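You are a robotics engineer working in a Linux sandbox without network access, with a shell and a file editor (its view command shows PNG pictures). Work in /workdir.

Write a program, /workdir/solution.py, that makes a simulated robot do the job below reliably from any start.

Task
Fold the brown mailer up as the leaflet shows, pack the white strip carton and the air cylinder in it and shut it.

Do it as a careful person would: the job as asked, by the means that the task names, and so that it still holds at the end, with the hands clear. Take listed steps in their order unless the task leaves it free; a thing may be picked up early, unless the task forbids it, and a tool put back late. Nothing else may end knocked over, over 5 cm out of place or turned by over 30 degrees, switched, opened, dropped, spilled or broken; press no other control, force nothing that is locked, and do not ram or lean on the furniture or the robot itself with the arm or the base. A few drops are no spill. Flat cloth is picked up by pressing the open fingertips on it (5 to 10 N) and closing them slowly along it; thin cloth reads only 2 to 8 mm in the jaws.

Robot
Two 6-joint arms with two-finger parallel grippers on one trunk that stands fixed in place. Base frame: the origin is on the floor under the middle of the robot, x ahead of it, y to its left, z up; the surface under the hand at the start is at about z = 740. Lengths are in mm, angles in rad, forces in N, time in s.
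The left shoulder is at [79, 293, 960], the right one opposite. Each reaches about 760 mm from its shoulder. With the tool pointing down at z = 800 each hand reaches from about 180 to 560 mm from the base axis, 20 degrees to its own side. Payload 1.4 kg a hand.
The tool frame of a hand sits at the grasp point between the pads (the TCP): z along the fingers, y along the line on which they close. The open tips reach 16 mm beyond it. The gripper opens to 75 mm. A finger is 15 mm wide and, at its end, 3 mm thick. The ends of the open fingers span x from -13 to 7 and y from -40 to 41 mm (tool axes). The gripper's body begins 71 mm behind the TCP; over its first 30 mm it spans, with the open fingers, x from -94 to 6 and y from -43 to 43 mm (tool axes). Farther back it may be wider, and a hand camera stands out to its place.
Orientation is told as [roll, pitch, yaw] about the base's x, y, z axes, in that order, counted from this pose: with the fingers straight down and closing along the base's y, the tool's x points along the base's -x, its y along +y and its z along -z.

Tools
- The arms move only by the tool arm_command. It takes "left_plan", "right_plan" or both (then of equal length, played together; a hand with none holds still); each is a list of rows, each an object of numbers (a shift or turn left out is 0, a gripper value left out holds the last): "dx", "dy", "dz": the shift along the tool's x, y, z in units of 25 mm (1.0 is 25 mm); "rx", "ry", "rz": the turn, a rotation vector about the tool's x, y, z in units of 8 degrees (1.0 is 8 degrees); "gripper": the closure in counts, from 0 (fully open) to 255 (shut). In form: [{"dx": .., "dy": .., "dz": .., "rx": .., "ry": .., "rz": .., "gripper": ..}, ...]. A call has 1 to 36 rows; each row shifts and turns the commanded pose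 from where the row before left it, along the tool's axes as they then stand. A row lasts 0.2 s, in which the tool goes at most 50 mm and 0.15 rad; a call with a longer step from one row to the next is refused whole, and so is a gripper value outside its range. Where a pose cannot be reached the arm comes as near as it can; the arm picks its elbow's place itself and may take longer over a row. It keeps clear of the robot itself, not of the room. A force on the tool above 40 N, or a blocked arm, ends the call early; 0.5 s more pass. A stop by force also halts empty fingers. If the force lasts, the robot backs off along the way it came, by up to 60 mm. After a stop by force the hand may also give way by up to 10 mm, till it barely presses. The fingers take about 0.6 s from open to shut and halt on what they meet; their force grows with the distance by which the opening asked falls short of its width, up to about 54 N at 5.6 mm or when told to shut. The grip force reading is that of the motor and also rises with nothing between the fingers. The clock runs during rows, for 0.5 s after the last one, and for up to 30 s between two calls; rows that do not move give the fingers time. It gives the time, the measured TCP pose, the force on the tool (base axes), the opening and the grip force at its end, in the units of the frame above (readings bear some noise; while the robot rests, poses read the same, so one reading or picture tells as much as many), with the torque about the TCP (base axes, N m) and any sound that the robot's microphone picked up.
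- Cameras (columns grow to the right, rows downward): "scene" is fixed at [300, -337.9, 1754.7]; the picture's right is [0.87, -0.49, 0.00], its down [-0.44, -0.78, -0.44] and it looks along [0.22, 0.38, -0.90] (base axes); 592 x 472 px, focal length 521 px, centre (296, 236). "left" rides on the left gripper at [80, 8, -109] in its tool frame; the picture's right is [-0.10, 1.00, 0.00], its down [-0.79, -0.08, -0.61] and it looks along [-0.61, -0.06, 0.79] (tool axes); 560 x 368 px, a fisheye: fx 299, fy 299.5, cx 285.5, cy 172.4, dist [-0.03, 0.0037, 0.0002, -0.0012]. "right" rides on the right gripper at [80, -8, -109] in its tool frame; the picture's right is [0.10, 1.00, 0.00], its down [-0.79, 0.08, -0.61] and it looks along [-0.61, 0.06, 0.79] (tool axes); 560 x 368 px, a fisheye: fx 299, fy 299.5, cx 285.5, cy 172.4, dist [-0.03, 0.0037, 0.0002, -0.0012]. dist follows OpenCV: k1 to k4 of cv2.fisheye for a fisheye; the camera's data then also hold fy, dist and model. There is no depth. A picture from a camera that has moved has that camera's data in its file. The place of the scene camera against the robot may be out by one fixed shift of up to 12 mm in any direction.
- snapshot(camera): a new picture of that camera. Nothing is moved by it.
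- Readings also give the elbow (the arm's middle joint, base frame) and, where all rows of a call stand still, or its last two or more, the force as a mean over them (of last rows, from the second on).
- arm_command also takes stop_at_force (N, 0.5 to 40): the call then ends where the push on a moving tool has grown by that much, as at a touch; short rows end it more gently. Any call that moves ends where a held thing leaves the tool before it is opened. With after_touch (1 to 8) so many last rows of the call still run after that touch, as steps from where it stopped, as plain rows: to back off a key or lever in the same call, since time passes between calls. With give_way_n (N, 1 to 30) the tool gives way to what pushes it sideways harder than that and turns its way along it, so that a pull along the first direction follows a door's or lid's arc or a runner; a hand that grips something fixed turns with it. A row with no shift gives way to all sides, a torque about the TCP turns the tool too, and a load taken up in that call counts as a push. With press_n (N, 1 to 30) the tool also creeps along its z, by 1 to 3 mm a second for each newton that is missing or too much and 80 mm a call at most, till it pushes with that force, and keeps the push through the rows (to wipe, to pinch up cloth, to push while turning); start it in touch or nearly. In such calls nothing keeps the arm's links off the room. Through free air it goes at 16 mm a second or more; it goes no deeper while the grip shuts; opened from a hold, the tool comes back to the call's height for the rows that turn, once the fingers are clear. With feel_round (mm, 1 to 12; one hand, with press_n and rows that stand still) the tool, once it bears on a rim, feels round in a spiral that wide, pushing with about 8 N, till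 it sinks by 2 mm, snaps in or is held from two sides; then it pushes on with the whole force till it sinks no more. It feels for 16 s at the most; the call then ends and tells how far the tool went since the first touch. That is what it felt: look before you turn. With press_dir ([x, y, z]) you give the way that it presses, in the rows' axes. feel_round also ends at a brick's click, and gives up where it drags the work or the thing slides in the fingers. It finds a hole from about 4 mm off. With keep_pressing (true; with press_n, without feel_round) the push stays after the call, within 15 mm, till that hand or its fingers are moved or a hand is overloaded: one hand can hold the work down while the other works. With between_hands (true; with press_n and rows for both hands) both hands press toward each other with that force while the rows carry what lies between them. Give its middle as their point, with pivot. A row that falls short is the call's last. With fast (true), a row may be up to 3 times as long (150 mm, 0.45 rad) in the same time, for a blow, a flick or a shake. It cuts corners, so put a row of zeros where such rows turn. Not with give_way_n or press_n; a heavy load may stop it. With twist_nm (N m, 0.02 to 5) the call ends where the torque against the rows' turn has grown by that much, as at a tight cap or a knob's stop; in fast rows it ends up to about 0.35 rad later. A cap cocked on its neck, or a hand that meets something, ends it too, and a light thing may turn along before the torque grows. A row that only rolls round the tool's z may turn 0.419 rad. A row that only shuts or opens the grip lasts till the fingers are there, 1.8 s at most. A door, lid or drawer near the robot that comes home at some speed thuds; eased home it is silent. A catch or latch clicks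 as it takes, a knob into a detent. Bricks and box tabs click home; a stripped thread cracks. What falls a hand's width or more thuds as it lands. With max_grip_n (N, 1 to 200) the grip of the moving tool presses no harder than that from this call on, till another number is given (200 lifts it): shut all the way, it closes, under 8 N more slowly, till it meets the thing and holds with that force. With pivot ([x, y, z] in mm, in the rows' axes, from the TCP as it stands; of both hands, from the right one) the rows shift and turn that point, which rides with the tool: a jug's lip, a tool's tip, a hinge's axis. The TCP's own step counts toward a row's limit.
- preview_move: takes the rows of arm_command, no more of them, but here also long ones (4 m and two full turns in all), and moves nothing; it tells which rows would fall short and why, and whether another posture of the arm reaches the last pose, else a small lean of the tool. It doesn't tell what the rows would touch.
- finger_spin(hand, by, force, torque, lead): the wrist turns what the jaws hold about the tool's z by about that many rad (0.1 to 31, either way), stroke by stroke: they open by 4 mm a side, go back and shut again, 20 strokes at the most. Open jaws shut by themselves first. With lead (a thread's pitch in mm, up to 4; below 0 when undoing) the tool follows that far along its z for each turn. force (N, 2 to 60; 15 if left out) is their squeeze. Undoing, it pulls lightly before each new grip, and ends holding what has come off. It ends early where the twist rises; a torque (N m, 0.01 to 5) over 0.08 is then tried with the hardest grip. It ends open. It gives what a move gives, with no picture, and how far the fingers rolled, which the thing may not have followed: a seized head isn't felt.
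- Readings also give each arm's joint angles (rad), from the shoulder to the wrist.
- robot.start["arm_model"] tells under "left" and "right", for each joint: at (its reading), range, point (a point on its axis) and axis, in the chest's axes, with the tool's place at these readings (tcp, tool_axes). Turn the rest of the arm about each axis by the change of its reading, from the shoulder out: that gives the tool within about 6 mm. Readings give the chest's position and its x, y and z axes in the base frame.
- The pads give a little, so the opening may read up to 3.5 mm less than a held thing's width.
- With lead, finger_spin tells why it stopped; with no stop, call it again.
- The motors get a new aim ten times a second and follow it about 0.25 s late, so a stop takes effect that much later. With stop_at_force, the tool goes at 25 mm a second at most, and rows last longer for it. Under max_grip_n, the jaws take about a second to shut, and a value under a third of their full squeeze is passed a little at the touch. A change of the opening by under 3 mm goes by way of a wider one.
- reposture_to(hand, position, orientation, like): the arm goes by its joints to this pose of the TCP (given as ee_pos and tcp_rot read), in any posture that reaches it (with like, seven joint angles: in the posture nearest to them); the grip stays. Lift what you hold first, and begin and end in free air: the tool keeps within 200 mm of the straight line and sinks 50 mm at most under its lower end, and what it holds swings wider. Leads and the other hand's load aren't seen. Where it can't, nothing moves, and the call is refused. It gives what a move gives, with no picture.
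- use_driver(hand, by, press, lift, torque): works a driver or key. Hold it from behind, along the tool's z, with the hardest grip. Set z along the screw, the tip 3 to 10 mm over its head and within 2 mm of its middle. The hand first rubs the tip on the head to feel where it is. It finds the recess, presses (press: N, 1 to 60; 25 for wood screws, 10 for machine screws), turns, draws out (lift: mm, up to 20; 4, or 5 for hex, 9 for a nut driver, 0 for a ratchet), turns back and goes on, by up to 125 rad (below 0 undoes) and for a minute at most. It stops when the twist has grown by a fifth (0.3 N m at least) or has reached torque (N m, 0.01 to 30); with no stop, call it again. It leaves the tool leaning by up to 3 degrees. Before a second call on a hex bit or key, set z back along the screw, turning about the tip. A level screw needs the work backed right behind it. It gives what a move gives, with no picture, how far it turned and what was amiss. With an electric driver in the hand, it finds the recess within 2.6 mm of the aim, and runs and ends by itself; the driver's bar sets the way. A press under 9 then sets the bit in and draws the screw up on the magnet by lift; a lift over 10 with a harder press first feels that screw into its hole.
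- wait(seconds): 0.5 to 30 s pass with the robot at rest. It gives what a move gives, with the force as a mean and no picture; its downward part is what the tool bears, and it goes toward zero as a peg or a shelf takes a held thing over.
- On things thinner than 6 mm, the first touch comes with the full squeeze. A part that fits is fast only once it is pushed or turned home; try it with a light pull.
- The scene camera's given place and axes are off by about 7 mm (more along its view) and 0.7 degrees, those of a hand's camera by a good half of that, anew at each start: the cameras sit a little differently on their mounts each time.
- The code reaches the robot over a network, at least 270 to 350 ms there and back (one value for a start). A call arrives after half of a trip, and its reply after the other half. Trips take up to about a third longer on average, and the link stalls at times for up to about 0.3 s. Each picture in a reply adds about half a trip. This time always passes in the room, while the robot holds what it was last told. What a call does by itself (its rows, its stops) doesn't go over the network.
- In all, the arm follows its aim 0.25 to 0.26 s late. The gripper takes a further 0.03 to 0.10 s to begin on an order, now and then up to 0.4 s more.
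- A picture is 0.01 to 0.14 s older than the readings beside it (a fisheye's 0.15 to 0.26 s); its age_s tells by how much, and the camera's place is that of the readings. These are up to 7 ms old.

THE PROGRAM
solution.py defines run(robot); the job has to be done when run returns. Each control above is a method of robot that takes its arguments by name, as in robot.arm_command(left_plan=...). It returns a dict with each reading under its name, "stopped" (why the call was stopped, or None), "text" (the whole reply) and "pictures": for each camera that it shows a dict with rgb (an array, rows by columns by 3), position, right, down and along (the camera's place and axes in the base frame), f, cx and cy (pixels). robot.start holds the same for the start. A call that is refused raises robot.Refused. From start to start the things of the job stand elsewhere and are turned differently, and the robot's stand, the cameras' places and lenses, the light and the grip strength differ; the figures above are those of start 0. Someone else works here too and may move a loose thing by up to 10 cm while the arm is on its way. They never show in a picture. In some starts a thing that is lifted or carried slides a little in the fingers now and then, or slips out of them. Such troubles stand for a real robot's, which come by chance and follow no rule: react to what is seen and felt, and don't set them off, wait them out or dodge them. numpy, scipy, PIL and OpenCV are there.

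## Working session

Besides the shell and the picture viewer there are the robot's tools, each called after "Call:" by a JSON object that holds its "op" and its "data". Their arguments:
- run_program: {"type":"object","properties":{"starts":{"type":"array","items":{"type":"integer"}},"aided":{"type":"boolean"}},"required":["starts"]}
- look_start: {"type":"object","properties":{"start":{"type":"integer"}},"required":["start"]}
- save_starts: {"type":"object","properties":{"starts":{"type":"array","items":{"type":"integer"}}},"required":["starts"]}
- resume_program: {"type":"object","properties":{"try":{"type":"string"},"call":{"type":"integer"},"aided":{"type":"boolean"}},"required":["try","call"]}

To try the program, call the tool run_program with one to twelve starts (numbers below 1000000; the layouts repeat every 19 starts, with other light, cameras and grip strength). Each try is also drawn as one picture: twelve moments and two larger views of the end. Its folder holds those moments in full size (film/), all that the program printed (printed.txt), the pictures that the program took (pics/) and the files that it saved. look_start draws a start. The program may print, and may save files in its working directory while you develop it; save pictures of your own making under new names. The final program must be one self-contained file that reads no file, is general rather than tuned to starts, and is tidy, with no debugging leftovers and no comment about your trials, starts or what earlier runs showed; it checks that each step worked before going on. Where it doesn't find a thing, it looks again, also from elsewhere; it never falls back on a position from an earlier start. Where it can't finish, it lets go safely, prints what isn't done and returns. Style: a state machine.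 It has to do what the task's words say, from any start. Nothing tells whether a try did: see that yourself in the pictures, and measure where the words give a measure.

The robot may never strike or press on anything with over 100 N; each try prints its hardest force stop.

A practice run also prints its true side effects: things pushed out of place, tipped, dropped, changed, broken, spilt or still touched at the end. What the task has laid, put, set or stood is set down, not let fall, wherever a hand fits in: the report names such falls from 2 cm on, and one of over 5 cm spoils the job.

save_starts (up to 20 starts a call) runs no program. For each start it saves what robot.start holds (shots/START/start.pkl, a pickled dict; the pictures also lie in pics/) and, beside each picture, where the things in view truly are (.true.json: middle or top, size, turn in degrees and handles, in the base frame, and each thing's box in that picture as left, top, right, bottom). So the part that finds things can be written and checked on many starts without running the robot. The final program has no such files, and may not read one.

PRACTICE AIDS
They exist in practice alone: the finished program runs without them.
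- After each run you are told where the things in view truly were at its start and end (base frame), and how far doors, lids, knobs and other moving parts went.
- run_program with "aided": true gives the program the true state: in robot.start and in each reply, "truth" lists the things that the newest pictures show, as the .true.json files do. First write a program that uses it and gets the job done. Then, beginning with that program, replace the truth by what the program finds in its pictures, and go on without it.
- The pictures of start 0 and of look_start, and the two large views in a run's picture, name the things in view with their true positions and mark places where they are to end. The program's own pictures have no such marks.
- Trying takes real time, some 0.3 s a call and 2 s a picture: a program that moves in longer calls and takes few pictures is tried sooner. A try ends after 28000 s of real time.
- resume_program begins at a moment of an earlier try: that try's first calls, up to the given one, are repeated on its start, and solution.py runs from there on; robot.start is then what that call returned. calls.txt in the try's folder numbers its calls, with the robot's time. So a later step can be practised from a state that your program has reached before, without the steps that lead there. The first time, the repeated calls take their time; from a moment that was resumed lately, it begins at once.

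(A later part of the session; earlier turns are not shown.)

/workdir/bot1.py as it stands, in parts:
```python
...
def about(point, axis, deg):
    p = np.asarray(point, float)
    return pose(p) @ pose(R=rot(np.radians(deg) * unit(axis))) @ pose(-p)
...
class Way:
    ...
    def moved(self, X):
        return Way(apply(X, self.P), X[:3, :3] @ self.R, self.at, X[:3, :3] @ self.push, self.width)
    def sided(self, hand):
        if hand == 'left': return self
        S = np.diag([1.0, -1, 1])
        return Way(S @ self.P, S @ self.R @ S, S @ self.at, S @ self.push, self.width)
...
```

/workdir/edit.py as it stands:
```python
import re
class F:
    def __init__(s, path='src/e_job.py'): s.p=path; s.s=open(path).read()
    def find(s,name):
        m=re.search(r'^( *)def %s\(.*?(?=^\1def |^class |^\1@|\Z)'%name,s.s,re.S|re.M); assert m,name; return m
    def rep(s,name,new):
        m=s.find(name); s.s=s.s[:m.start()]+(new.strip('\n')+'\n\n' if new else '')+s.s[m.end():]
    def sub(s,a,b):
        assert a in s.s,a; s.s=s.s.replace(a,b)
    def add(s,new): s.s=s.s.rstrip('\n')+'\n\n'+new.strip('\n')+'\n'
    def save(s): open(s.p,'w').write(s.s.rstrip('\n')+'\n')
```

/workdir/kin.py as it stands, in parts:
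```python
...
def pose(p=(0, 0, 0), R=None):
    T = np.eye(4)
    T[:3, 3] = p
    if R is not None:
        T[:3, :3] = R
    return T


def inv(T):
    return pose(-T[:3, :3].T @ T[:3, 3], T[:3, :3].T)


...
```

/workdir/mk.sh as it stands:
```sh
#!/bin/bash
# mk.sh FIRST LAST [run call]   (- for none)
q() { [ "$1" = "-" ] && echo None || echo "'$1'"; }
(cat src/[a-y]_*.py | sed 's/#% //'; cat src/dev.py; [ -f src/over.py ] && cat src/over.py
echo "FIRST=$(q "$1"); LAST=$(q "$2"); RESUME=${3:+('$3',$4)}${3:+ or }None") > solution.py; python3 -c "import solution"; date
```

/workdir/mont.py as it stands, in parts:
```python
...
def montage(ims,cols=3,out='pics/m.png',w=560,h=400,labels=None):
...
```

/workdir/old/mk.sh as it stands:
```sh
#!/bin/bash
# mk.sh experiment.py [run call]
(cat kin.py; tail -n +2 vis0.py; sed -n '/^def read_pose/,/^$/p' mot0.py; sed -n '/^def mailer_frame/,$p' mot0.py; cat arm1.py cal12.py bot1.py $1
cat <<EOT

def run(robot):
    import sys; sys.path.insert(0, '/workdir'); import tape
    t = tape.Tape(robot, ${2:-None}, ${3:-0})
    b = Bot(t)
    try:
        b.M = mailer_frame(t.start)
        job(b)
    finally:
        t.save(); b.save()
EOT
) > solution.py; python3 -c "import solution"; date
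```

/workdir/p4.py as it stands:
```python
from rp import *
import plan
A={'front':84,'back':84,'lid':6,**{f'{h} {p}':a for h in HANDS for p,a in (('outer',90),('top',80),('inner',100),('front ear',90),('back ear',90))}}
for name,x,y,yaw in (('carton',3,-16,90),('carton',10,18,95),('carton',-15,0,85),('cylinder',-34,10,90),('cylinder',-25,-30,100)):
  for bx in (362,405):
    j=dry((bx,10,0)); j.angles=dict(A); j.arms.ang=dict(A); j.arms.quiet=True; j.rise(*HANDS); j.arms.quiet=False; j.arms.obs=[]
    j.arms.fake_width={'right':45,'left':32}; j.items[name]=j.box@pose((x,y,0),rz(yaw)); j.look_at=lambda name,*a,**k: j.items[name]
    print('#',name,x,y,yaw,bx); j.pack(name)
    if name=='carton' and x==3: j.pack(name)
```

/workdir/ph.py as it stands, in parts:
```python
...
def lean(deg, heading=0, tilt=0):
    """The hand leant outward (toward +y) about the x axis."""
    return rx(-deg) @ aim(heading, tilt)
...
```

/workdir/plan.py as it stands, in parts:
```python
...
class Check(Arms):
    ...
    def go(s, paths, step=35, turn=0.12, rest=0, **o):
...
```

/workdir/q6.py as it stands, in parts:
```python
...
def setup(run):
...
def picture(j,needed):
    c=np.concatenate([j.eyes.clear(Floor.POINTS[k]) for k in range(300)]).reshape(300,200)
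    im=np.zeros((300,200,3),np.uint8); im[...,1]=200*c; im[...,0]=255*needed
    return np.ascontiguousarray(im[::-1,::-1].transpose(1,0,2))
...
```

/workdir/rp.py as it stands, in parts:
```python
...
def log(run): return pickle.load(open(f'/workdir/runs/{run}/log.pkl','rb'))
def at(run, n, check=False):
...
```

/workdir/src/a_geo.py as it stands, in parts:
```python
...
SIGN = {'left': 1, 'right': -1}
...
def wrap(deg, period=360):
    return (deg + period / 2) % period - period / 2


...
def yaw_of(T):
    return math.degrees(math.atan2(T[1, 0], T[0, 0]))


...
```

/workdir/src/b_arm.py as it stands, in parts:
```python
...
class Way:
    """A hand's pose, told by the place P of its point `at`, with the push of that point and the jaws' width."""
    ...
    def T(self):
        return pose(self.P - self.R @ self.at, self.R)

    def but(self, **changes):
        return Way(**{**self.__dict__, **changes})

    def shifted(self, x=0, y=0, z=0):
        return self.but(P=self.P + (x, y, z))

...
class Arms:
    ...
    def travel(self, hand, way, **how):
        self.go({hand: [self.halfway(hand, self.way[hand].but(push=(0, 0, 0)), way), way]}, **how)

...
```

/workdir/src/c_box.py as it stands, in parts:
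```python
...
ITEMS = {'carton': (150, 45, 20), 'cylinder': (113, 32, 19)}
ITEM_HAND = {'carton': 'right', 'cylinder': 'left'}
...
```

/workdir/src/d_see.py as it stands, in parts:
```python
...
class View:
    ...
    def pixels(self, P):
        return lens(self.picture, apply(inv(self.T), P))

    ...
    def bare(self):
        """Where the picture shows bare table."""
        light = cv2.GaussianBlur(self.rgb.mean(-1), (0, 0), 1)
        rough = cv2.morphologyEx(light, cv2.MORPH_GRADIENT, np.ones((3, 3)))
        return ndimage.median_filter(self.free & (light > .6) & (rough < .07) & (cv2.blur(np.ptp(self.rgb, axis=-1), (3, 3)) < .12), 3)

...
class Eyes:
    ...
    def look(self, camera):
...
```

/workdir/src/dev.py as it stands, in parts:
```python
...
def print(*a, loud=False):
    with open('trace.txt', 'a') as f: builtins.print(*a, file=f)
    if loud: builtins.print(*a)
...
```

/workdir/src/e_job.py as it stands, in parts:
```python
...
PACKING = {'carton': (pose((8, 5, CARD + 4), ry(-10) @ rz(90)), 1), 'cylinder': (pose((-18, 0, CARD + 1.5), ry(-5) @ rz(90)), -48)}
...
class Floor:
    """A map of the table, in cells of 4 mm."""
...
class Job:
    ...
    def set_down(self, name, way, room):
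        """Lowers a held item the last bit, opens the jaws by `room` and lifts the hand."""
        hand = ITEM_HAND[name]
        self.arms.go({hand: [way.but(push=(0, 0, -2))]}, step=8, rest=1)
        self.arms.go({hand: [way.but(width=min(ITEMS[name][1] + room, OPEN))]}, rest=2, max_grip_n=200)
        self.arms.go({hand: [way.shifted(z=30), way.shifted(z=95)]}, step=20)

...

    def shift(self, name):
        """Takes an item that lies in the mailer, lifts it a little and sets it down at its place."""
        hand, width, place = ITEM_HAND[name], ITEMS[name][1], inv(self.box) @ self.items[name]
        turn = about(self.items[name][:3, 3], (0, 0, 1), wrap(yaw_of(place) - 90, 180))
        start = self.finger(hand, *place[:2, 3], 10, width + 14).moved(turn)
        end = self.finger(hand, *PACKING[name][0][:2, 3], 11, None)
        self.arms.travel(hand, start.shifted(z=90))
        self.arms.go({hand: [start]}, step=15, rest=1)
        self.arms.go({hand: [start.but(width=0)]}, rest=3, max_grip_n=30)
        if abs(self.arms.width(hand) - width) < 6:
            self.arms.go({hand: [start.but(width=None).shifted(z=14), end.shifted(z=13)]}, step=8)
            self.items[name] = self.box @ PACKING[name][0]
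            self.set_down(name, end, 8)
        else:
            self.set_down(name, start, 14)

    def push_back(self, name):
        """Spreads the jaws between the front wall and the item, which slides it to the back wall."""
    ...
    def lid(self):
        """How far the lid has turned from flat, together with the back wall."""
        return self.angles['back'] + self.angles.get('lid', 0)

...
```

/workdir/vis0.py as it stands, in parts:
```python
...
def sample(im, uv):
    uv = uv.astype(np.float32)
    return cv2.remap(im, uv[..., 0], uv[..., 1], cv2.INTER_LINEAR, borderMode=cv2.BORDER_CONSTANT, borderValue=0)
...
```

```bash
cd /workdir && cat > e66.py <<'EOF'
from edit import F
f=F()
f.rep('finger','''
    def finger(self, hand, x, y, z, width=0, back=8):
        """A hand in or over the open mailer, closing from front to back, with its wrist clear of the lid."""
        return Way((x, SIGN[hand] * y, z), lean(0, -90, 0, back), width=width).sided(hand).moved(self.box)
''')
f.rep('shift','''
    def shift(self, name):
        """Takes an item that lies in the mailer, lifts it a little and sets it down at its place."""
        hand, width, place = ITEM_HAND[name], ITEMS[name][1], inv(self.box) @ self.items[name]
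        turn = about(self.items[name][:3, 3], (0, 0, 1), wrap(yaw_of(place) - 90, 180))
        grip = lambda T, z, wide: self.finger(hand, T[0, 3], T[1, 3] + 25 * SIGN[hand], z, wide, 8 + place[0, 3] / 6)
        start, end = grip(place, 10, width + 12).moved(turn), grip(PACKING[name][0], 11, None)
        self.arms.travel(hand, self.finger(hand, -10, 45 * SIGN[hand], 110))
        self.arms.go({hand: [start.shifted(z=70), start]}, step=15, rest=1)
        self.arms.go({hand: [start.but(width=0)]}, rest=3, max_grip_n=30)
        if abs(self.arms.width(hand) - width) < 6:
            self.arms.go({hand: [start.but(width=None).shifted(z=14), end.shifted(z=13)]}, step=8)
            self.items[name] = self.box @ PACKING[name][0]
            self.set_down(name, end, 8)
        else:
            self.set_down(name, start, 12)
''')
f.save()
EOF
python3 e66.py && timeout 550 python3 p4.py 2>&1 | cut -c1-150 | awk '/^#/ || /=-/' | head -60
```

```text
# carton 3 -16 90 362
 4  13.5 shift:10     r-box=-1(yawmotor/flap)
 5  15.0 set_down:3   r-box=-1(yawmotor/flap)
 6  16.5 set_down:4   r-box=-1(yawmotor/flap)
 7  18.6 set_down:5   r-box=-1(yawmotor/flap)
13  34.0 push_back:6  hands=21(finger-/yawmotor) r-box=-5(finger+/front)
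# carton 3 -16 90 405
 2   9.9 shift:7      r-box=-1(yawmotor/flap)
 3  11.6 shift:8      r-box=-1(yawmotor/flap)
 4  13.5 shift:10     r-box=-1(yawmotor/flap)
 5  15.0 set_down:3   r-box=-1(yawmotor/flap)
 6  16.5 set_down:4   r-box=-1(yawmotor/flap)
 7  18.6 set_down:5   r-box=-1(yawmotor/flap)
13  34.0 push_back:6  hands=24(finger-/yawmotor) r-box=-5(finger+/front)
# carton 10 18 95 362
# carton 10 18 95 405
 2  10.1 shift:7      r-box=-0(yawmotor/flap)
 3  11.8 shift:8      r-box=-0(yawmotor/flap)
 4  13.5 shift:10     r-box=-1(yawmotor/flap)
 5  15.0 set_down:3   r-box=-1(yawmotor/flap)
 6  16.5 set_down:4   r-box=-1(yawmotor/flap)
 7  18.6 set_down:5   r-box=-1(yawmotor/flap)
# carton -15 0 85 362
 2   9.9 shift:7      r-box=-8(finger+/front)
 4  13.7 shift:10     r-box=-3(yawmotor/flap)
 5  15.2 set_down:3   r-box=-3(yawmotor/flap)
 6  16.7 set_down:4   r-box=-3(yawmotor/flap)
 7  18.8 set_down:5   r-box=-6(yawmotor/flap)
# carton -15 0 85 405
 2   9.9 shift:7      r-box=-8(finger+/front)
 4  13.7 shift:10     r-box=-6(yawmotor/flap)
 5  15.2 set_down:3   r-box=-5(yawmotor/flap)
 6  16.7 set_down:4   r-box=-5(yawmotor/flap)
 7  18.8 set_down:5   r-box=-8(yawmotor/flap)
# cylinder -34 10 90 362
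 2   9.9 shift:7      l-box=-9(finger-/front)
# cylinder -34 10 90 405
 2   9.9 shift:7      l-box=-9(finger-/front)
# cylinder -25 -30 100 362
 2  10.3 shift:7      hands=18(yawmotor/finger+) l-box=-10(finger-/front)
# cylinder -25 -30 100 405
 2  10.3 shift:7      hands=20(yawmotor/finger+) l-box=-10(finger-/front)
```

```bash
cd /workdir && ls -la runs/065_start163 | head -20; cat src/d_see.py | sed -n 1,130p
```

```text
total 1368
drwxr-xr-x   2 agent agent    4096 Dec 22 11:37 .
drwxr-xr-x 191 agent agent    4096 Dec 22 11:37 ..
-rw-r--r--   1 agent agent    6475 Jan  1  1970 calls.txt
-rw-r--r--   1 agent agent 1252548 Jan  1  1970 film.png
-rw-r--r--   1 agent agent    1171 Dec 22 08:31 printed.txt
-rw-r--r--   1 agent agent  105192 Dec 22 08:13 solution.py
-rw-r--r--   1 agent agent   19138 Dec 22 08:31 trace.txt


# ---------------------------------------------------------------- the pictures

DESK = np.array([(x, y, TABLE) for x, y in [(260, -330), (420, -330), (570, -330), (570, 0), (570, 380), (420, 380), (260, 380), (260, 0)]])
FINGER_ENDS = np.array([[6, 39.3, 15.5], [6, -39.3, 15.5]])
HAND_BALLS = [(0, 38, 10, 12), (0, -38, 10, 12), (-15, 40, -22, 30), (-15, -40, -22, 30), (-15, 25, -65, 38), (-15, -25, -65, 38), (-68, 25, -65, 42),
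              (-68, -25, -65, 42), (-45, 0, -120, 42), (-45, 0, -170, 42), (5, 0, -120, 16), (30, 0, -120, 16), (55, 0, -120, 16), (83, 0, -118, 27)]
HAND_SKIN = np.array([np.add(ball[:3], ball[3] * d) for ball in HAND_BALLS for d in np.vstack([np.eye(3), -np.eye(3)])])
# What is printed on each item's top: its size, its blue patches and its dark patches (x0, x1, y0, y1, depth of shade).
PRINTS = {'carton': ((148, 42), [(-75, -52, -23, 23, 1)],
                     [(-75, -52, -23, 23, .3), (-44, 67, 4, 14, .8), (-44, 26, -13, -7, .3), (35, 64, -17, -3, .8)]),
          'cylinder': ((90, 30), [(-33, -25, -4, 4, 1), (25, 33, -4, 4, 1)],
                       [(-46, 46, -16, 16, .2), (-20, 20, -7, 7, 0), (-17, 17, -4, 4, .35), (-46, -38, -16, 16, 1), (38, 46, -16, 16, 1)])}


def make_rims(step=6):
    """Points along the outline of each panel as the blank lies flat: panel number, place and outward normal."""
    rims = []
    for k, (_, _, _, outline) in enumerate(PANELS.values()):
        corners = np.c_[outline, np.zeros(len(outline))]
        for a, b in zip(corners, np.roll(corners, -1, axis=0)):
            count = round(np.linalg.norm(b - a) / step)
            rims += [(k, a + (b - a) * (i + .5) / count, np.cross(unit(b - a), (0, 0, 1))) for i in range(count) if count > 1]
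    return [np.array(column) for column in zip(*rims)]


RIM_PANEL, RIM_POINT, RIM_NORMAL = make_rims()


def placed(box, angles, panels, points):
    """Where points of the flat blank come to be, each on its panel."""
    T = (box @ np.array(list(panel_poses(angles).values())))[panels]
    return np.einsum('nij,nj->ni', T[:, :3, :3], points) + T[:, :3, 3]


def sample(image, uv):
    uv = uv.astype(np.float32)
    return cv2.remap(image, uv[..., 0], uv[..., 1], cv2.INTER_LINEAR)


def white(pixels):
    """The colour of the bright pixels that are least brown."""
    pixels = pixels[pixels[:, 0] > .6 * np.percentile(pixels[:, 0], 85)]
    warmth = np.log(pixels[:, 0] / pixels[:, 2])
    return np.median(pixels[warmth < np.percentile(warmth, 10) + .12], axis=0).astype(np.float32)


def likeness(image, pattern, least):
    """Normalised correlation at each place, in which a contrast below `least` counts for little."""
    pattern = pattern - pattern.mean()
    mean = cv2.blur(image, pattern.shape[::-1])
    spread = np.maximum(cv2.blur(image * image, pattern.shape[::-1]) - mean * mean, 0) + least ** 2
    return np.maximum(cv2.filter2D(image, -1, pattern), 0) / np.sqrt(spread * pattern.size * (pattern ** 2).sum())


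def paint(size, patches, grain):
    x, y = np.meshgrid(*[(np.arange(4 * n) + .5 - 2 * n) * grain / 4 for n in 2 * (np.array(size) / grain / 2).astype(int) + 1])
    image = np.zeros(x.shape, np.float32)
    for x0, x1, y0, y1, shade in patches:
        image[(x0 < x) & (x < x1) & (y0 < y) & (y < y1)] = shade
    return cv2.resize(cv2.GaussianBlur(image, (0, 0), 6 / grain), None, fx=.25, fy=.25, interpolation=cv2.INTER_AREA)


class View:
    """A picture with its camera's pose. `card` is 1 where card shows, -1 where none does and 0 where that can't be told."""

    def __init__(self, picture, T, limbs):
        self.picture, self.T, self.shape = picture, T, picture['rgb'].shape[:2]
        hidden = np.zeros(self.shape, np.uint8)
        for *centre, radius in limbs:
            P = apply(inv(T), centre)
            if P[2] > 1.5 * radius:
                cv2.circle(hidden, lens(picture, P).astype(int).tolist(), int(picture['f'] * (radius + 6) / P[2]), 1, -1)
        self.free = hidden == 0
        rgb = picture['rgb'].astype(np.float32) + 1
        desk, whole = rgb[(self.fill([self.pixels(DESK)]) > 0) & self.free], white(rgb.reshape(-1, 3))
        desk = white(desk) if len(desk) > 5000 else whole
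        self.rgb = rgb / (desk if desk[0] / desk[2] < 1.2 * whole[0] / whole[2] else whole) + .04
        self.warmth = np.log(self.rgb[..., 0] / self.rgb[..., 2])
        card = np.clip((cv2.GaussianBlur(self.warmth, (0, 0), .7) - .2) / .12, -1, 1)
        self.card = card * (self.free & np.where(card > 0, self.rgb[..., 0] > .2, self.rgb.max(-1) > .5))

    def pixels(self, P):
        return lens(self.picture, apply(inv(self.T), P))

    def fill(self, polygons):
        mask = np.zeros(self.shape, np.uint8)
        for uv in polygons:
            cv2.fillPoly(mask, [np.clip(uv * 16, -1e5, 1e5).astype(np.int32)], 1, shift=4)
        return mask

    def cover(self, box, angles):
        """The mailer's silhouette."""
        uv = self.pixels(placed(box, angles, OUTLINE_PANEL, OUTLINE_POINT))
        return self.fill(np.split(uv, np.flatnonzero(np.diff(OUTLINE_PANEL)) + 1))

    def rim(self, box, angles):
        """The points that make up the silhouette: their panels, places, pixels and outward normals in the picture."""
        at = lambda shift: self.pixels(placed(box, angles, RIM_PANEL, RIM_POINT + shift))
        uv = at(0)
        normal = (at(np.cross(RIM_NORMAL, (0, 0, 1))) - uv) @ [[0, -1], [1, 0]]
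        normal *= (np.sign(((at(RIM_NORMAL) - uv) * normal).sum(1)) / (np.linalg.norm(normal, axis=1) + 1e-9))[:, None]
        face = (((at((0, 0, CARD)) - uv) * normal).sum(1) > 0)[:, None] * np.array([0, 0, CARD])
        uv = at(face)
        covered = sample(self.cover(box, angles), uv[:, None] + normal[:, None] * np.array([-4, 2.5, 5])[:, None])
        keep = (covered == (1, 0, 0)).all(1)
        return RIM_PANEL[keep], (RIM_POINT + face)[keep], uv[keep], normal[keep]

    def shown(self, box, angles):
        """The share of the silhouette that no arm hides."""
        uv = self.rim(box, angles)[2]
        return len(uv) and sample(np.uint8(self.free), uv[None]).mean()

    def edges(self, box, angles, reach):
        """The same, with the pixels at which the card is seen to end, up to `reach` pixels away."""
        panels, points, uv, normal = self.rim(box, angles)
        if not len(uv):
            return panels, points, uv, normal
        steps = np.arange(-reach - 4, reach + 4.1, .5)
        line = uv[:, None] + normal[:, None] * steps[:, None]
        card, blue = sample(self.card, line), sample(np.ascontiguousarray(self.rgb[..., 2]), line)
        drop = ndimage.correlate1d(card, np.r_[np.ones(6), 0, -np.ones(6)] / 12)[:, 8:-8]
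        i, j = np.arange(len(uv)), (drop - .1 * np.abs(steps[8:-8]) / reach).argmax(1) + 8
        rise = np.maximum(np.diff(blue[i[:, None], j[:, None] + np.arange(-5, 6)]), 0) ** 2
        found = uv + normal * (steps[j] + rise @ np.arange(-2.25, 2.3, .5) / (rise.sum(1) + 1e-9))[:, None]
        keep = (card[i, j - 5] > .5) & (card[i, j + 5] < -.5) & (blue[i, j + 5] > 1.15 * blue[i, j - 5])
        return panels[keep], points[keep], found[keep], normal[keep]

    def search(self, layers, score, centre, reach, yaws, grain):
```

```bash
cd /workdir && python3 - <<'EOF'
from edit import F
f=F()
f.sub("z, wide, 8 + place[0, 3] / 6)","z, wide, 11 if name == 'carton' else 4)")
f.save()
EOF
sed -n 130,338p src/d_see.py; grep -n "def lens" -A16 src/a_geo.py; ls runs/*/log.pkl | wc -l
```

```text
    def search(self, layers, score, centre, reach, yaws, grain):
        """The pose on a level plane, near the centre, at which the score of the turned top view is highest."""
        half = int((reach + 80) / grain)
        steps = np.arange(-2 * half, 2 * half + 1) * grain / 2
        uv = self.pixels(np.dstack([*np.meshgrid(steps, steps), np.zeros((len(steps),) * 2)]) + centre)
        tops = [cv2.GaussianBlur(sample(layer.astype(np.float32), uv), (0, 0), .8) for layer in layers]
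        near = np.hypot(*np.meshgrid(steps[::2], steps[::2])) < reach
        best = []
        for yaw in yaws:
            turn = 2 * rz(yaw)[:2, :2]
            warp = np.c_[turn, 2 * half - turn @ (half, half)]
            scores = near * score(*[cv2.warpAffine(top, warp, near.shape, flags=cv2.WARP_INVERSE_MAP | cv2.INTER_LINEAR) for top in tops])
            _, value, _, at = cv2.minMaxLoc(scores)
            best.append((value, *(centre + rz(yaw) @ np.r_[np.subtract(at, half), 0] * grain)[:2], yaw))
        value, x, y, yaw = max(best)
        return value, on_table(x, y, yaw)

    def find_blank(self, grain=6):
        """The flat blank's rough pose, or None."""
        shape = np.zeros((91, 111), np.uint8)
        for _, _, _, outline in PANELS.values():
            cv2.fillPoly(shape, [(16 * (np.array(outline) / grain + (55, 45))).astype(np.int32)], 1, shift=4)
        pattern = 2 * shape.astype(np.float32) - cv2.dilate(shape, np.ones((9, 9)))
        score = lambda card: cv2.filter2D(card, -1, pattern / np.abs(pattern).sum(), borderType=cv2.BORDER_CONSTANT)
        value, T = self.search([self.card], score, (380, 0, TABLE), 480, range(0, 360, 4), grain)
        return T if value > .55 else None

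    def find_item(self, name, near, reach, level=0):
        """How well the item's print is matched near a point of the table, and at which pose."""
        size, blue, dark = PRINTS[name]
        layers = [np.clip(-self.warmth - .08, 0, .6) * self.free, np.clip(1.2 - self.rgb[..., 2], 0, 1) * self.free]
        def best(centre, reach, yaws, grain):
            patterns = [paint(size, patches, grain) for patches in (blue, dark)]
            score = lambda a, b: np.sqrt(likeness(a, patterns[0], .03) * likeness(b, patterns[1], .05))
            return self.search(layers, score, (*centre[:2], TABLE + level + ITEMS[name][2]), reach, yaws, grain)
        T = best(near, reach, range(0, 360, 10), 3)[1]
        return best(T[:3, 3], 26, yaw_of(T) + np.arange(-7.5, 7.6, 1.5), 1.25)

    def bare(self):
        """Where the picture shows bare table."""
        light = cv2.GaussianBlur(self.rgb.mean(-1), (0, 0), 1)
        rough = cv2.morphologyEx(light, cv2.MORPH_GRADIENT, np.ones((3, 3)))
        return ndimage.median_filter(self.free & (light > .6) & (rough < .07) & (cv2.blur(np.ptp(self.rgb, axis=-1), (3, 3)) < .12), 3)

    def finger_end(self, uv):
        """The pixel at which the dark finger ends that is expected near uv, or None."""
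        x0, y0, zoom = int(uv[0]) - 28, int(uv[1]) - 24, 4
        grey = cv2.resize(self.rgb[y0:y0 + 60, x0:x0 + 56].max(-1), None, fx=zoom, fy=zoom, interpolation=cv2.INTER_CUBIC)
        dark, light = np.percentile(grey[-8 * zoom:], 10), np.percentile(grey[:30 * zoom], 20)
        for _ in range(2):
            blobs = ndimage.label(grey < (dark + light) / 2)[0]
            if light < 1.5 * dark + .08 or not blobs[-1].any():
                return None
            ys, xs = np.nonzero(blobs == np.bincount(blobs[-1][blobs[-1] > 0]).argmax())
            top, xs = ys.min(), xs[ys < ys.min() + 3 * zoom]
            if top < 5 * zoom or np.ptp(xs) > 10 * zoom:
                return None
            light = np.median(grey[top - 4 * zoom:top - 2 * zoom, max(0, int(xs.mean()) - 3 * zoom):int(xs.mean()) + 3 * zoom])
        return np.array([x0 + (xs.mean() + .5) / zoom - .5, y0 + top / zoom - .5])


def make_outlines(step=30):
    points = [(k, (*p, CARD / 2)) for k, (_, _, _, outline) in enumerate(PANELS.values()) for a, b in zip(outline, outline[1:] + outline[:1])
              for p in np.linspace(a, b, math.ceil(math.dist(a, b) / step), endpoint=False)]
    return [np.array(column) for column in zip(*points)]


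OUTLINE_PANEL, OUTLINE_POINT = make_outlines()


def settle(views, state, size, coarse=True):
    """Fits the mailer to the views. state(u) is its pose and its angles, where u is expected to lie within about 1 of zero.

    Gives u, its covariance, and the share of the visible outline that the picture bears out.
    """
    u = np.zeros(size)
    if coarse:
        def overlap(v):
            return sum((view.card * view.cover(*state(v))).sum() for view in views) - 15 * v @ v
        best = overlap(u)
        for step in (1, .5, .25, .12):
            for _ in range(6):
                before = best
                for change in np.vstack([np.eye(size), -np.eye(size)]) * step:
                    value = overlap(u + change)
                    if value > best:
                        best, u = value, u + change
                if best == before:
                    break
    for reach in (10, 6, 4, 3):
        found = [(view, *view.edges(*state(u), reach)) for view in views]
        def misfit(v):
            box, angles = state(v)
            return np.concatenate([((view.pixels(placed(box, angles, panels, points)) - uv) * normal).sum(1)
                                   for view, panels, points, uv, normal in found])
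        for _ in range(3):
            r = misfit(u)
            J = np.array([misfit(u + d) - r for d in 1e-3 * np.eye(size)]).T / 1e-3
            weight = .5 / (1 + (r / (reach / 4)) ** 2)
            covariance = np.linalg.inv(J.T * weight @ J + np.eye(size))
            u = u - covariance @ (J.T * weight @ r + u)
    visible = sum((np.abs(sample(view.card, (uv + 3 * normal)[None])) > .5).sum() for view in views
                  for _, _, uv, normal in [view.rim(*state(u))] if len(uv))
    return u, covariance, (np.abs(r) < 1.5).sum() / max(visible, 30)


def sighting(view, box):
    """The flat blank's pose in the camera's axes and a square root of its weight, or None if it shows too little."""
    _, _, uv, normal = view.rim(box, {})
    if len(uv) < 40:
        return None
    card, centre = cv2.GaussianBlur(view.card, (0, 0), 3), np.array(view.shape[::-1]) / 2
    shifts = np.array([(x, y) for x in range(-54, 55, 3) for y in range(-54, 55, 3)])
    options = []
    for roll in range(-9, 10, 3):
        inside, outside = [centre + (uv + d * normal - centre) @ rz(roll)[:2, :2].T + shifts[:, None] for d in (-5, 5)]
        scores = (sample(card, inside) - sample(card, outside)).sum(1)
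        options.append((scores.max(), roll, *shifts[scores.argmax()] / view.picture['f']))
    _, roll, right, down = max(options)
    X = pose(R=rot([-down, right, 0]) @ rz(roll)) @ inv(view.T) @ box
    sigma = np.array([20, 20, 20, .08, .08, .08])
    u, covariance, share = settle([view], lambda u: (view.T @ twist(u * sigma) @ X, {}), 6, coarse=False)
    covariance = covariance * np.outer(sigma, sigma) + np.diag([.5, .5, .5, .002, .002, .002]) ** 2
    return (twist(u * sigma) @ X, np.linalg.cholesky(np.linalg.inv(covariance)).T) if share > .6 else None


class Eyes:
    """Takes pictures and finds out where the cameras and hands truly are."""

    def __init__(self, arms):
        self.arms = arms
        self.scene = cam_pose(arms.robot.start['pictures']['scene'])
        self.clutter = self.room = False
        self.wide = None

    def note_room(self, room):
        """Adds pixels of the scene camera that show the table, or the flat things of the job."""
        self.room = self.room | room
        self.wide = cv2.distanceTransform(np.uint8(self.room), cv2.DIST_L2, 3)

    def clear(self, P, margin=0):
        """Whether the scene camera has seen past these points, and so many pixels round them."""
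        return sample(self.wide, lens(self.arms.robot.start['pictures']['scene'], apply(inv(self.scene), P))[None])[0] > margin + .5

    def risk(self, way):
        """A cost for how much of a hand would be low over the table where something may stand."""
        P = apply(way.T, HAND_SKIN)
        return .3 * np.clip(TABLE + 110 - P[:, 2], 0, 50) @ ~self.clear(P, 5)

    def limbs(self, hand):
        """Balls that cover an arm."""
        points = self.arms.model[hand].chain.frames(self.arms.joints(hand))[1]
        balls = [(*P, radius) for k, radius in ((1, 55), (2, 62), (3, 62), (4, 55)) for P in np.linspace(points[k], points[k + 1], 9)]
        return balls + [(*apply(self.arms.tool(hand), ball[:3]), ball[3]) for ball in HAND_BALLS]

    def shade(self, balls):
        """The share of the table that these balls hide from the scene camera."""
        eye, balls = self.scene[:3, 3], np.array(balls)
        rays = [unit(np.subtract((x, y, TABLE), eye)) for x in range(200, 601, 25) for y in range(-400, 401, 25)]
        return np.mean([(np.linalg.norm(np.cross(balls[:, :3] - eye, ray), axis=1) < balls[:, 3]).any() for ray in rays])

    def look(self, camera):
        picture = self.arms.robot.snapshot(camera=camera)['pictures'][camera]
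        limbs = [ball for h in HANDS if h != camera for ball in self.limbs(h)]
        if camera in HANDS:
            return View(picture, self.arms.tool(camera) @ self.arms.model[camera].camera(), limbs)
        view = View(picture, self.scene, limbs)
        view.card[self.clutter] = 0
        return view

    def calibrate(self, box, scene, shots):
        """Fits the errors of arms and cameras to views of the flat blank, (hand, joints, view) each. Gives the blank's pose."""
        models, given = self.arms.model, cam_pose(scene.picture)
        ends = {}
        for h in HANDS:
            views = [view for hand, _, view in shots if hand == h]
            for k, uv in enumerate(lens(views[0].picture, apply(inv(models[h].lens), FINGER_ENDS))):
                found = [end for view in views for end in [view.finger_end(uv)] if end is not None]
                if found:
                    ends[h, k] = views[0].picture, np.median(found, axis=0)
        def unpack(u):
            errors = {h: ERROR_MEAN + ERROR_SIGMA * u[9 + 24 * k:33 + 24 * k] for k, h in enumerate(HANDS)}
            return box @ pose((50 * u[0], 50 * u[1], 0), rz(5 * u[2])), given @ twist(u[3:9] * [8, 8, 14, .012, .012, .012]), errors
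        def misfit(u):
            blank, camera, errors = unpack(u)
            parts = [u] + [3 * (lens(picture, apply(inv(models[h].camera(errors[h])), FINGER_ENDS[k])) - uv) for (h, k), (picture, uv) in ends.items()]
            for h, q, load, (X, weight) in seen:
                E = inv(models[h].tool(q, errors[h], load) @ models[h].camera(errors[h]) if h else camera) @ blank @ inv(X)
                parts.append(weight @ np.r_[E[:3, 3], rotvec(E[:3, :3])])
            return np.concatenate(parts)
        u = np.zeros(57)
        for _ in range(2):
            seen = [(h, q, h and models[h].load(q), found) for h, q, view in [(None, None, scene)] + shots
                    for found in [sighting(view, unpack(u)[0])] if found]
            fit = least_squares(misfit, u, loss='soft_l1', f_scale=2, ftol=1e-3)
            u = fit.x
            blank, scene.T, errors = unpack(u)
            for h, q, view in shots:
                view.T = models[h].tool(q, errors[h]) @ models[h].camera(errors[h])
        counts = [sum(s[0] == h for s in seen) for h in (None, *HANDS)]
        #% print('calibrate', counts, len(ends), 'cost %.0f' % fit.cost, 'prior %.0f' % (u @ u), 'worst %.1f' % np.abs(fit.fun[57:]).max())
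        if counts[0] < 1 or min(counts[1:]) < 4 or fit.cost > 150:
            return None
        self.scene = scene.T
        self.clutter = cv2.dilate(((scene.card > 0) > cv2.dilate(scene.cover(blank, {}), np.ones((9, 9)))).astype(np.uint8), np.ones((5, 5))) > 0
        for h in HANDS:
            models[h].error = errors[h]
            self.arms.sync(h)
        return blank
129:def lens(picture, P):
130-    """Pixels of points given in the camera's own axes."""
131-    x, y, z = P[..., 0], P[..., 1], P[..., 2]
132-    if picture.get('model') == 'fisheye':
133-        r = np.hypot(x, y)
134-        a, k = np.arctan2(r, z), picture['dist']
135-        s = a * (1 + a * a * (k[0] + a * a * (k[1] + a * a * (k[2] + a * a * k[3])))) / np.maximum(r, 1e-9)
136-        return np.stack([picture['cx'] + picture['f'] * x * s, picture['cy'] + picture['fy'] * y * s], -1)
137-    return np.stack([picture['cx'] + picture['f'] * x / z, picture['cy'] + picture['f'] * y / z], -1)
138-
139-
140-def cam_pose(picture):
141-    u, _, vt = np.linalg.svd(np.array([picture['right'], picture['down'], picture['along']]).T)
142-    return pose(picture['position'], u @ vt)
143-
144-
145-def read_pose(reading, hand):
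126
```

```bash
cd /workdir && ls -la runs/06[345]*/log.pkl | awk '{print $5,$9}'; cat src/dev.py; df -h /workdir | tail -1
```

```text
38262070 runs/063_start128/log.pkl
37811011 runs/063_start129/log.pkl
35664726 runs/063_start131/log.pkl
38820683 runs/064_start148/log.pkl
40703966 runs/064_start149/log.pkl
39342541 runs/064_start150/log.pkl
40326958 runs/064_start152/log.pkl
39670573 runs/064_start153/log.pkl
39504833 runs/064_start154/log.pkl
40338617 runs/064_start156/log.pkl
40286978 runs/065_start157/log.pkl
40141612 runs/065_start158/log.pkl

# ---- development harness
import pickle, glob, sys, traceback, builtins, time
def print(*a, loud=False):
    with open('trace.txt', 'a') as f: builtins.print(*a, file=f)
    if loud: builtins.print(*a)
SHORT = {'front wall':'front','back wall':'back','left outer wall':'left outer','left wall top':'left top','left inner wall':'left inner','right outer wall':'right outer','right wall top':'right top','right inner wall':'right inner','left lid wing':'left wing','right lid wing':'right wing','tuck flap':'flap','lid flap':'flap'}
ABBR = {'front':'F','back':'B','left front ear':'LFe','right front ear':'RFe','left back ear':'LBe','right back ear':'RBe','left outer':'Lo','left top':'Lt','left inner':'Li','right outer':'Ro','right top':'Rt','right inner':'Ri','left wing':'Lw','right wing':'Rw'}
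def true_state(r):
    """(pose or None, angles, tilt)"""
    A = {}; M = None; tilt = None; src = []; dst = []
    for t in r.get('truth', []):
        n = t['name'][13:]; n = SHORT.get(n, n)
        if 'now' in t and t['name'].startswith('brown'):
            A[n] = t['now']
            p = {'front': (-59, 0), 'back': (59, 0), 'left outer': (0, 103.4), 'right outer': (0, -103.4)}.get(n)
            if p: src.append(p); dst.append(t['pivot'][:2])
        if t['name'] == 'brown mailer':
            M = pose((t['centre'][0], t['centre'][1], 740), rz(t['yaw'] + 90)); tilt = (t['tilt'], t['centre'][2] - 741); src.append((0, 0)); dst.append(t['centre'][:2])
    if M is not None and len(src) >= 4:
        s, d = np.array(src, float) @ [1, 1j], np.array(dst, float) @ [1, 1j]
        w = ((d - d.mean()) * np.conj(s - s.mean())).sum(); w /= abs(w); c = d.mean() - w * s.mean()
        M = on_table(c.real, c.imag, np.degrees(np.angle(w)))
    return M, A, tilt
def state_text(M, A, tilt=None):
    o = [] if M is None else ['M(%.0f,%.0f,%.1f%s)' % (M[0, 3], M[1, 3], yaw_of(M), ' t%g z%g' % tilt if tilt and any(tilt) else '')]
    return ' '.join(o + ['%s=%.0f' % (ABBR.get(n, n), a) for n, a in sorted(A.items()) if abs(a) >= .5])
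class Spy:
    def __init__(s, robot, n=0):
        s.robot, s.start, s.n, s.log, s.job, s.last = robot, robot.start, n, [('start', robot.start, None)], None, ''
        s.Refused = robot.Refused
    G = None
    def truth(s): return s.log[-1][1]
    def gauge(s, job):
        M = true_state(s.start)[0]
        for l in s.log:
            if l[0].startswith('snap') and 'scene' in l[1]['pictures']: M = true_state(l[1])[0]; break
        if M is None: return
        s.G = job.box @ inv(M); print('gauge', (job.box - M)[:2, 3].round(1), 'yaw %.1f' % yaw_of(s.G))
        for h in HANDS: print(h, ((job.arms.model[h].error - ERROR_MEAN) / ERROR_SIGMA).round(1).tolist())
    def compare(s, box, angles, share, overlap):
        M, A, _ = true_state(s.truth()); o = ['   see %.2f %d' % (share, overlap), state_text(box, {})]
        if M is not None and s.G is not None:
            D = inv(s.G @ M) @ box; o.append('err(%.1f,%.1f,%.1f)' % (*D[:2, 3], yaw_of(D)))
        print(*o, *['%s=%.0f/%s' % (ABBR.get(n, n), a, '%.0f' % A[n] if n in A else '?') for n, a in angles.items()])
    def compare_item(s, name, value, place):
        o = ['   item', name, '%.2f' % value, '(%.0f,%.0f,%.0f)' % (*place[:2, 3], yaw_of(place))]
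        for t in s.truth().get('truth', []):
            if t['name'] == {'carton': 'white strip carton', 'cylinder': 'air cylinder'}[name] and s.G is not None:
                D = inv(s.G @ on_table(*t['centre'][:2], t['yaw'])) @ place; o.append('err(%.1f,%.1f,%.1f)' % (*D[:2, 3], wrap(yaw_of(D), 180)))
        print(*o)
    def __getattr__(s, name):
        def call(**k):
            s.n += 1
            r = getattr(s.robot, name)(**k); j = s.job
            f = sys._getframe(1)
            while f.f_back and f.f_code.co_name in ('go', 'move', 'travel', 'look', 'wait', 'firmly', 'recover', 'press', 'fit', '<dictcomp>', '<listcomp>', '<lambda>'): f = f.f_back
            tag = '%s:%d' % (f.f_code.co_name[:9], f.f_lineno - f.f_code.co_firstlineno)
            s.log.append((('snap ' if name == 'snapshot' else 'go ') + '%d %s' % (s.n, tag), {**j.arms.reading, **{a: v for a, v in r.items() if a != 'text'}}, dict(G=s.G, scene=j.eyes.scene, box=j.box.copy(), angles=dict(j.angles), asked=dict(j.arms.asked), err={h: j.arms.model[h].error.copy() for h in HANDS})))
            v = lambda x, d=0: '(' + ','.join('%.*f' % (d, a) for a in x) + ')'
            o = []
            for h in HANDS:
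                if h + '_plan' in k:
                    w = j.arms.way[h]; T = j.arms.model[h].tool(np.array(r[h + '_joint angles'])[JOINTS]); B = inv(j.box)
                    o.append(h[0] + v(apply(B, w.P)) + 'd' + v(apply(B @ T, w.at) - apply(B, w.P)) + 'F' + v(B[:3, :3] @ r[h + '_force']) + 'w%.0f' % r[h + '_width'] + ('g%.0f' % r[h + '_grasp_force'] if w.width and r[h + '_grasp_force'] > 4 else ''))
            if name == 'reposture_to': o.append(k['hand'] + v(np.array(r[k['hand'] + '_ee_pos']) - k['position'], 1) + ' t=%.1f' % r['time_s'])
            if name == 'snapshot': o.append('#%d %s' % (sum(l[0].startswith('snap') for l in s.log) - 1, k['camera']))
            st = true_state(r); st = (state_text(st[0], {}, st[2]), state_text(None, st[1])); parts = [st[0]] * bool(st[0]) + st[1].split()
            new = [p for p in parts if p not in s.last]; s.last = parts if parts else s.last
            extra = ['%s: %s' % (a, str(b)[:110]) for a, b in r.items() if ('out of reach' in a or 'sound' in a or 'hear' in a or a != 'text' and isinstance(b, str) and 'click' in b or a == 'stopped') and b]
            extra += [l[:120] for l in r.get('text', '').split('\n') if re.search('click|sound|heard|thud', l)]
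            print(s.n, tag, *o, *new, *extra)
            return r
        return call
class Stop(Exception): pass
def run(robot):
    global print
    spy = Spy(robot); job = Job(spy); spy.job = job; step = job.step; quiet = print
    def marked(state):
        a = job.arms
        print('==', spy.n, state, 't=%.0f' % a.reading['time_s'], time.strftime('%H:%M:%S')); spy.state = state
        if state == LAST or a.reading['time_s'] > TMAX: raise Stop
        try: return step(state)
        except (Trouble, robot.Refused, ValueError, IndexError, StopIteration, cv2.error):
            e = sys.exc_info(); print('TROUBLE', spy.n, state, str(e[1])[:100], [(f.name, f.lineno) for f in traceback.extract_tb(e[2])][2:5], loud=True)
            raise
    job.step = marked
    try:
        try: job.work()
        except Stop: pass
        print('END', spy.state, 't=%.0f' % job.arms.reading['time_s'], spy.last, loud=True)
    except Exception:
        e = sys.exc_info(); print('ERROR', repr(e[1]), [(f.name, f.lineno) for f in traceback.extract_tb(e[2])], loud=True)
    finally:
        pickle.dump(spy.log, open('log.pkl', 'wb'))
TMAX = 1600
/dev/vda        252G  6.4G   75G   8% /
```

```bash
cd /workdir && cat > q7.py <<'EOF'
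from q6 import *
run=sys.argv[1]
j,views,needed=setup(run); L=log(run)
ks=[k for k,l in enumerate(L) if l[0].startswith('snap') and 'look_at' in l[0]][:2]
ims=[views[0].picture['rgb'],picture(j,needed)]
for k in ks:
    jj=at(run,k); h=list(L[k][1]['pictures'])[0]; v=jj.eyes.look(h)
    b=sample(np.uint8(v.bare()), v.pixels(Floor.POINTS)) > 0
    print(L[k][0],h,b.shape,b.sum())
    im=np.zeros((300,200,3),np.uint8); im[...,1]=200*b; im[...,0]=255*needed
    ims+=[v.picture['rgb'],np.ascontiguousarray(im[::-1,::-1].transpose(1,0,2))]
mont.montage(ims,2,w=560,h=368)
EOF
python3 q7.py 065_start157
```

```text
snap 39 look_at:2 right (300, 200) 9502
snap 49 look_at:2 left (300, 200) 13600
```

View /workdir/pics/m.png

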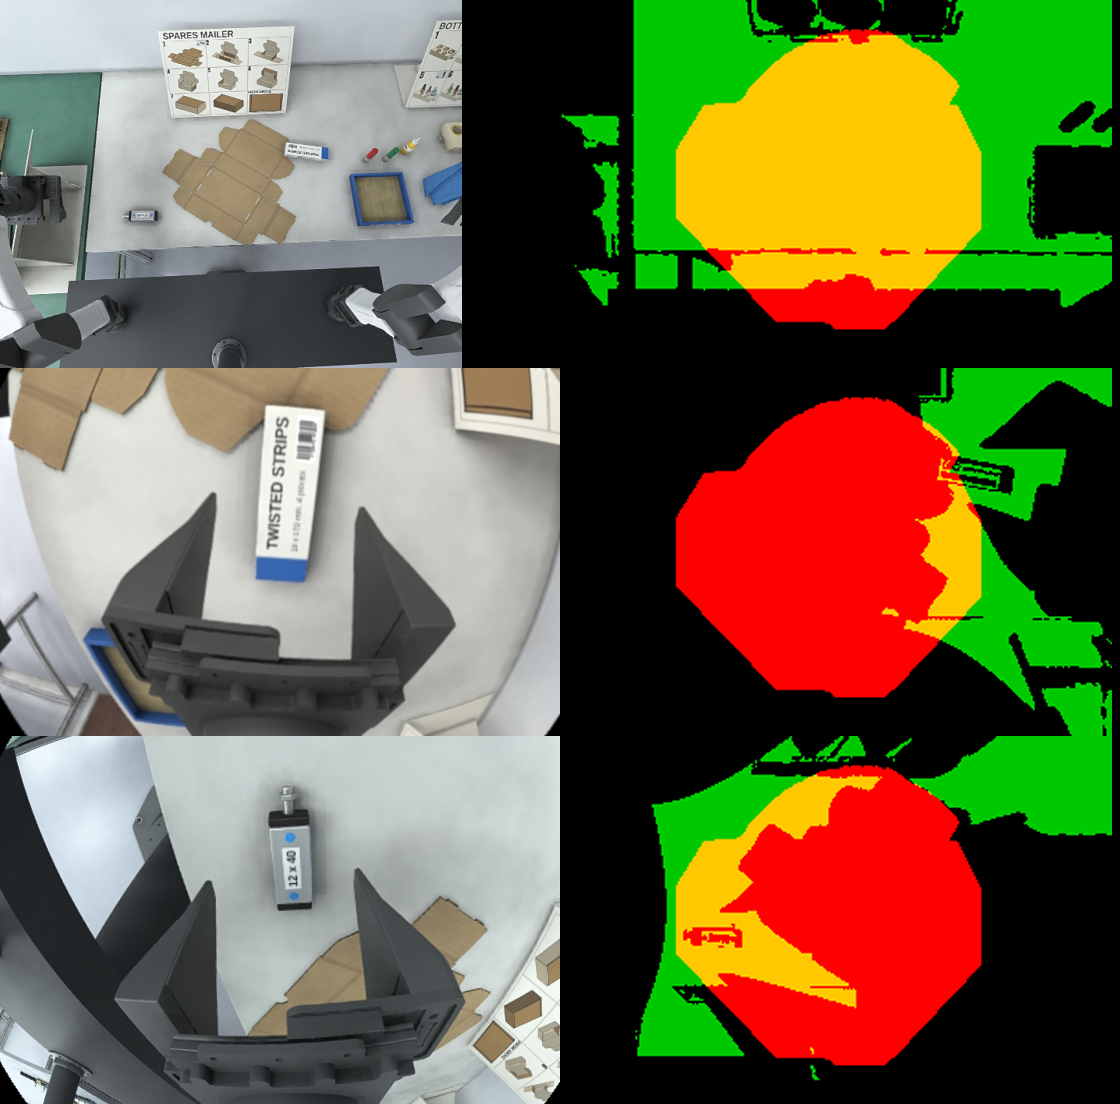

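```bash
cd /workdir && cat > src/over.py <<'EOF'
TMAX = 2000
_tr = Job.transfer; ONCE = []
def _t(self, name, goals, packing=False):
    s = self.arms.robot.start
    if packing and name == 'carton' and not ONCE and (round(s['pictures']['scene']['position'][0]) % 3 == 1 or round(s['left_ee_pos'][0] * 10) % 4 == 1):
        y = 16 if round(s['left_ee_pos'][1] * 10) % 2 else -19
        ONCE.append(1); print('FORCED off-centre', y, loud=True); goals = [(0, pose((0, y, 0)) @ goals[0][1])]
    return _tr(self, name, goals, packing)
Job.transfer = _t
EOF
timeout 500 python3 p4.py 2>&1 | cut -c1-150 | awk '/^#/ || /=-/ || /Error/' | head -30; timeout 300 python3 q4.py 065_start157 2>&1 | tail -5 | cut -c1-200; ./mk.sh - -; rm -rf old/src_066; cp -r src old/src_066
```

```text
# carton 3 -16 90 362
13  34.0 push_back:6  hands=21(finger-/yawmotor) r-box=-5(finger+/front)
# carton 3 -16 90 405
13  34.0 push_back:6  hands=24(finger-/yawmotor) r-box=-5(finger+/front)
# carton 10 18 95 362
# carton 10 18 95 405
# carton -15 0 85 362
 2   9.9 shift:7      r-box=-10(finger+/front)
# carton -15 0 85 405
 2   9.9 shift:7      r-box=-10(finger+/front)
# cylinder -34 10 90 362
 2   9.9 shift:7      l-box=-7(finger-/front)
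# cylinder -34 10 90 405
 2   9.9 shift:7      l-box=-7(finger-/front)
# cylinder -25 -30 100 362
 2  10.3 shift:7      hands=18(yawmotor/finger+) l-box=-10(finger-/front)
# cylinder -25 -30 100 405
 2  10.3 shift:7      hands=20(yawmotor/finger+) l-box=-10(finger-/front)
67 212.0 set_down:5   r-box=1(yawmotor/flap)
   cylinder 15.0
   height cylinder 60
78 236.9 set_down:4   l-box=-2(finger-/front)
79 239.0 set_down:5   l-box=5(finger-/front)
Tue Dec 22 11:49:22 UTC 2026
```

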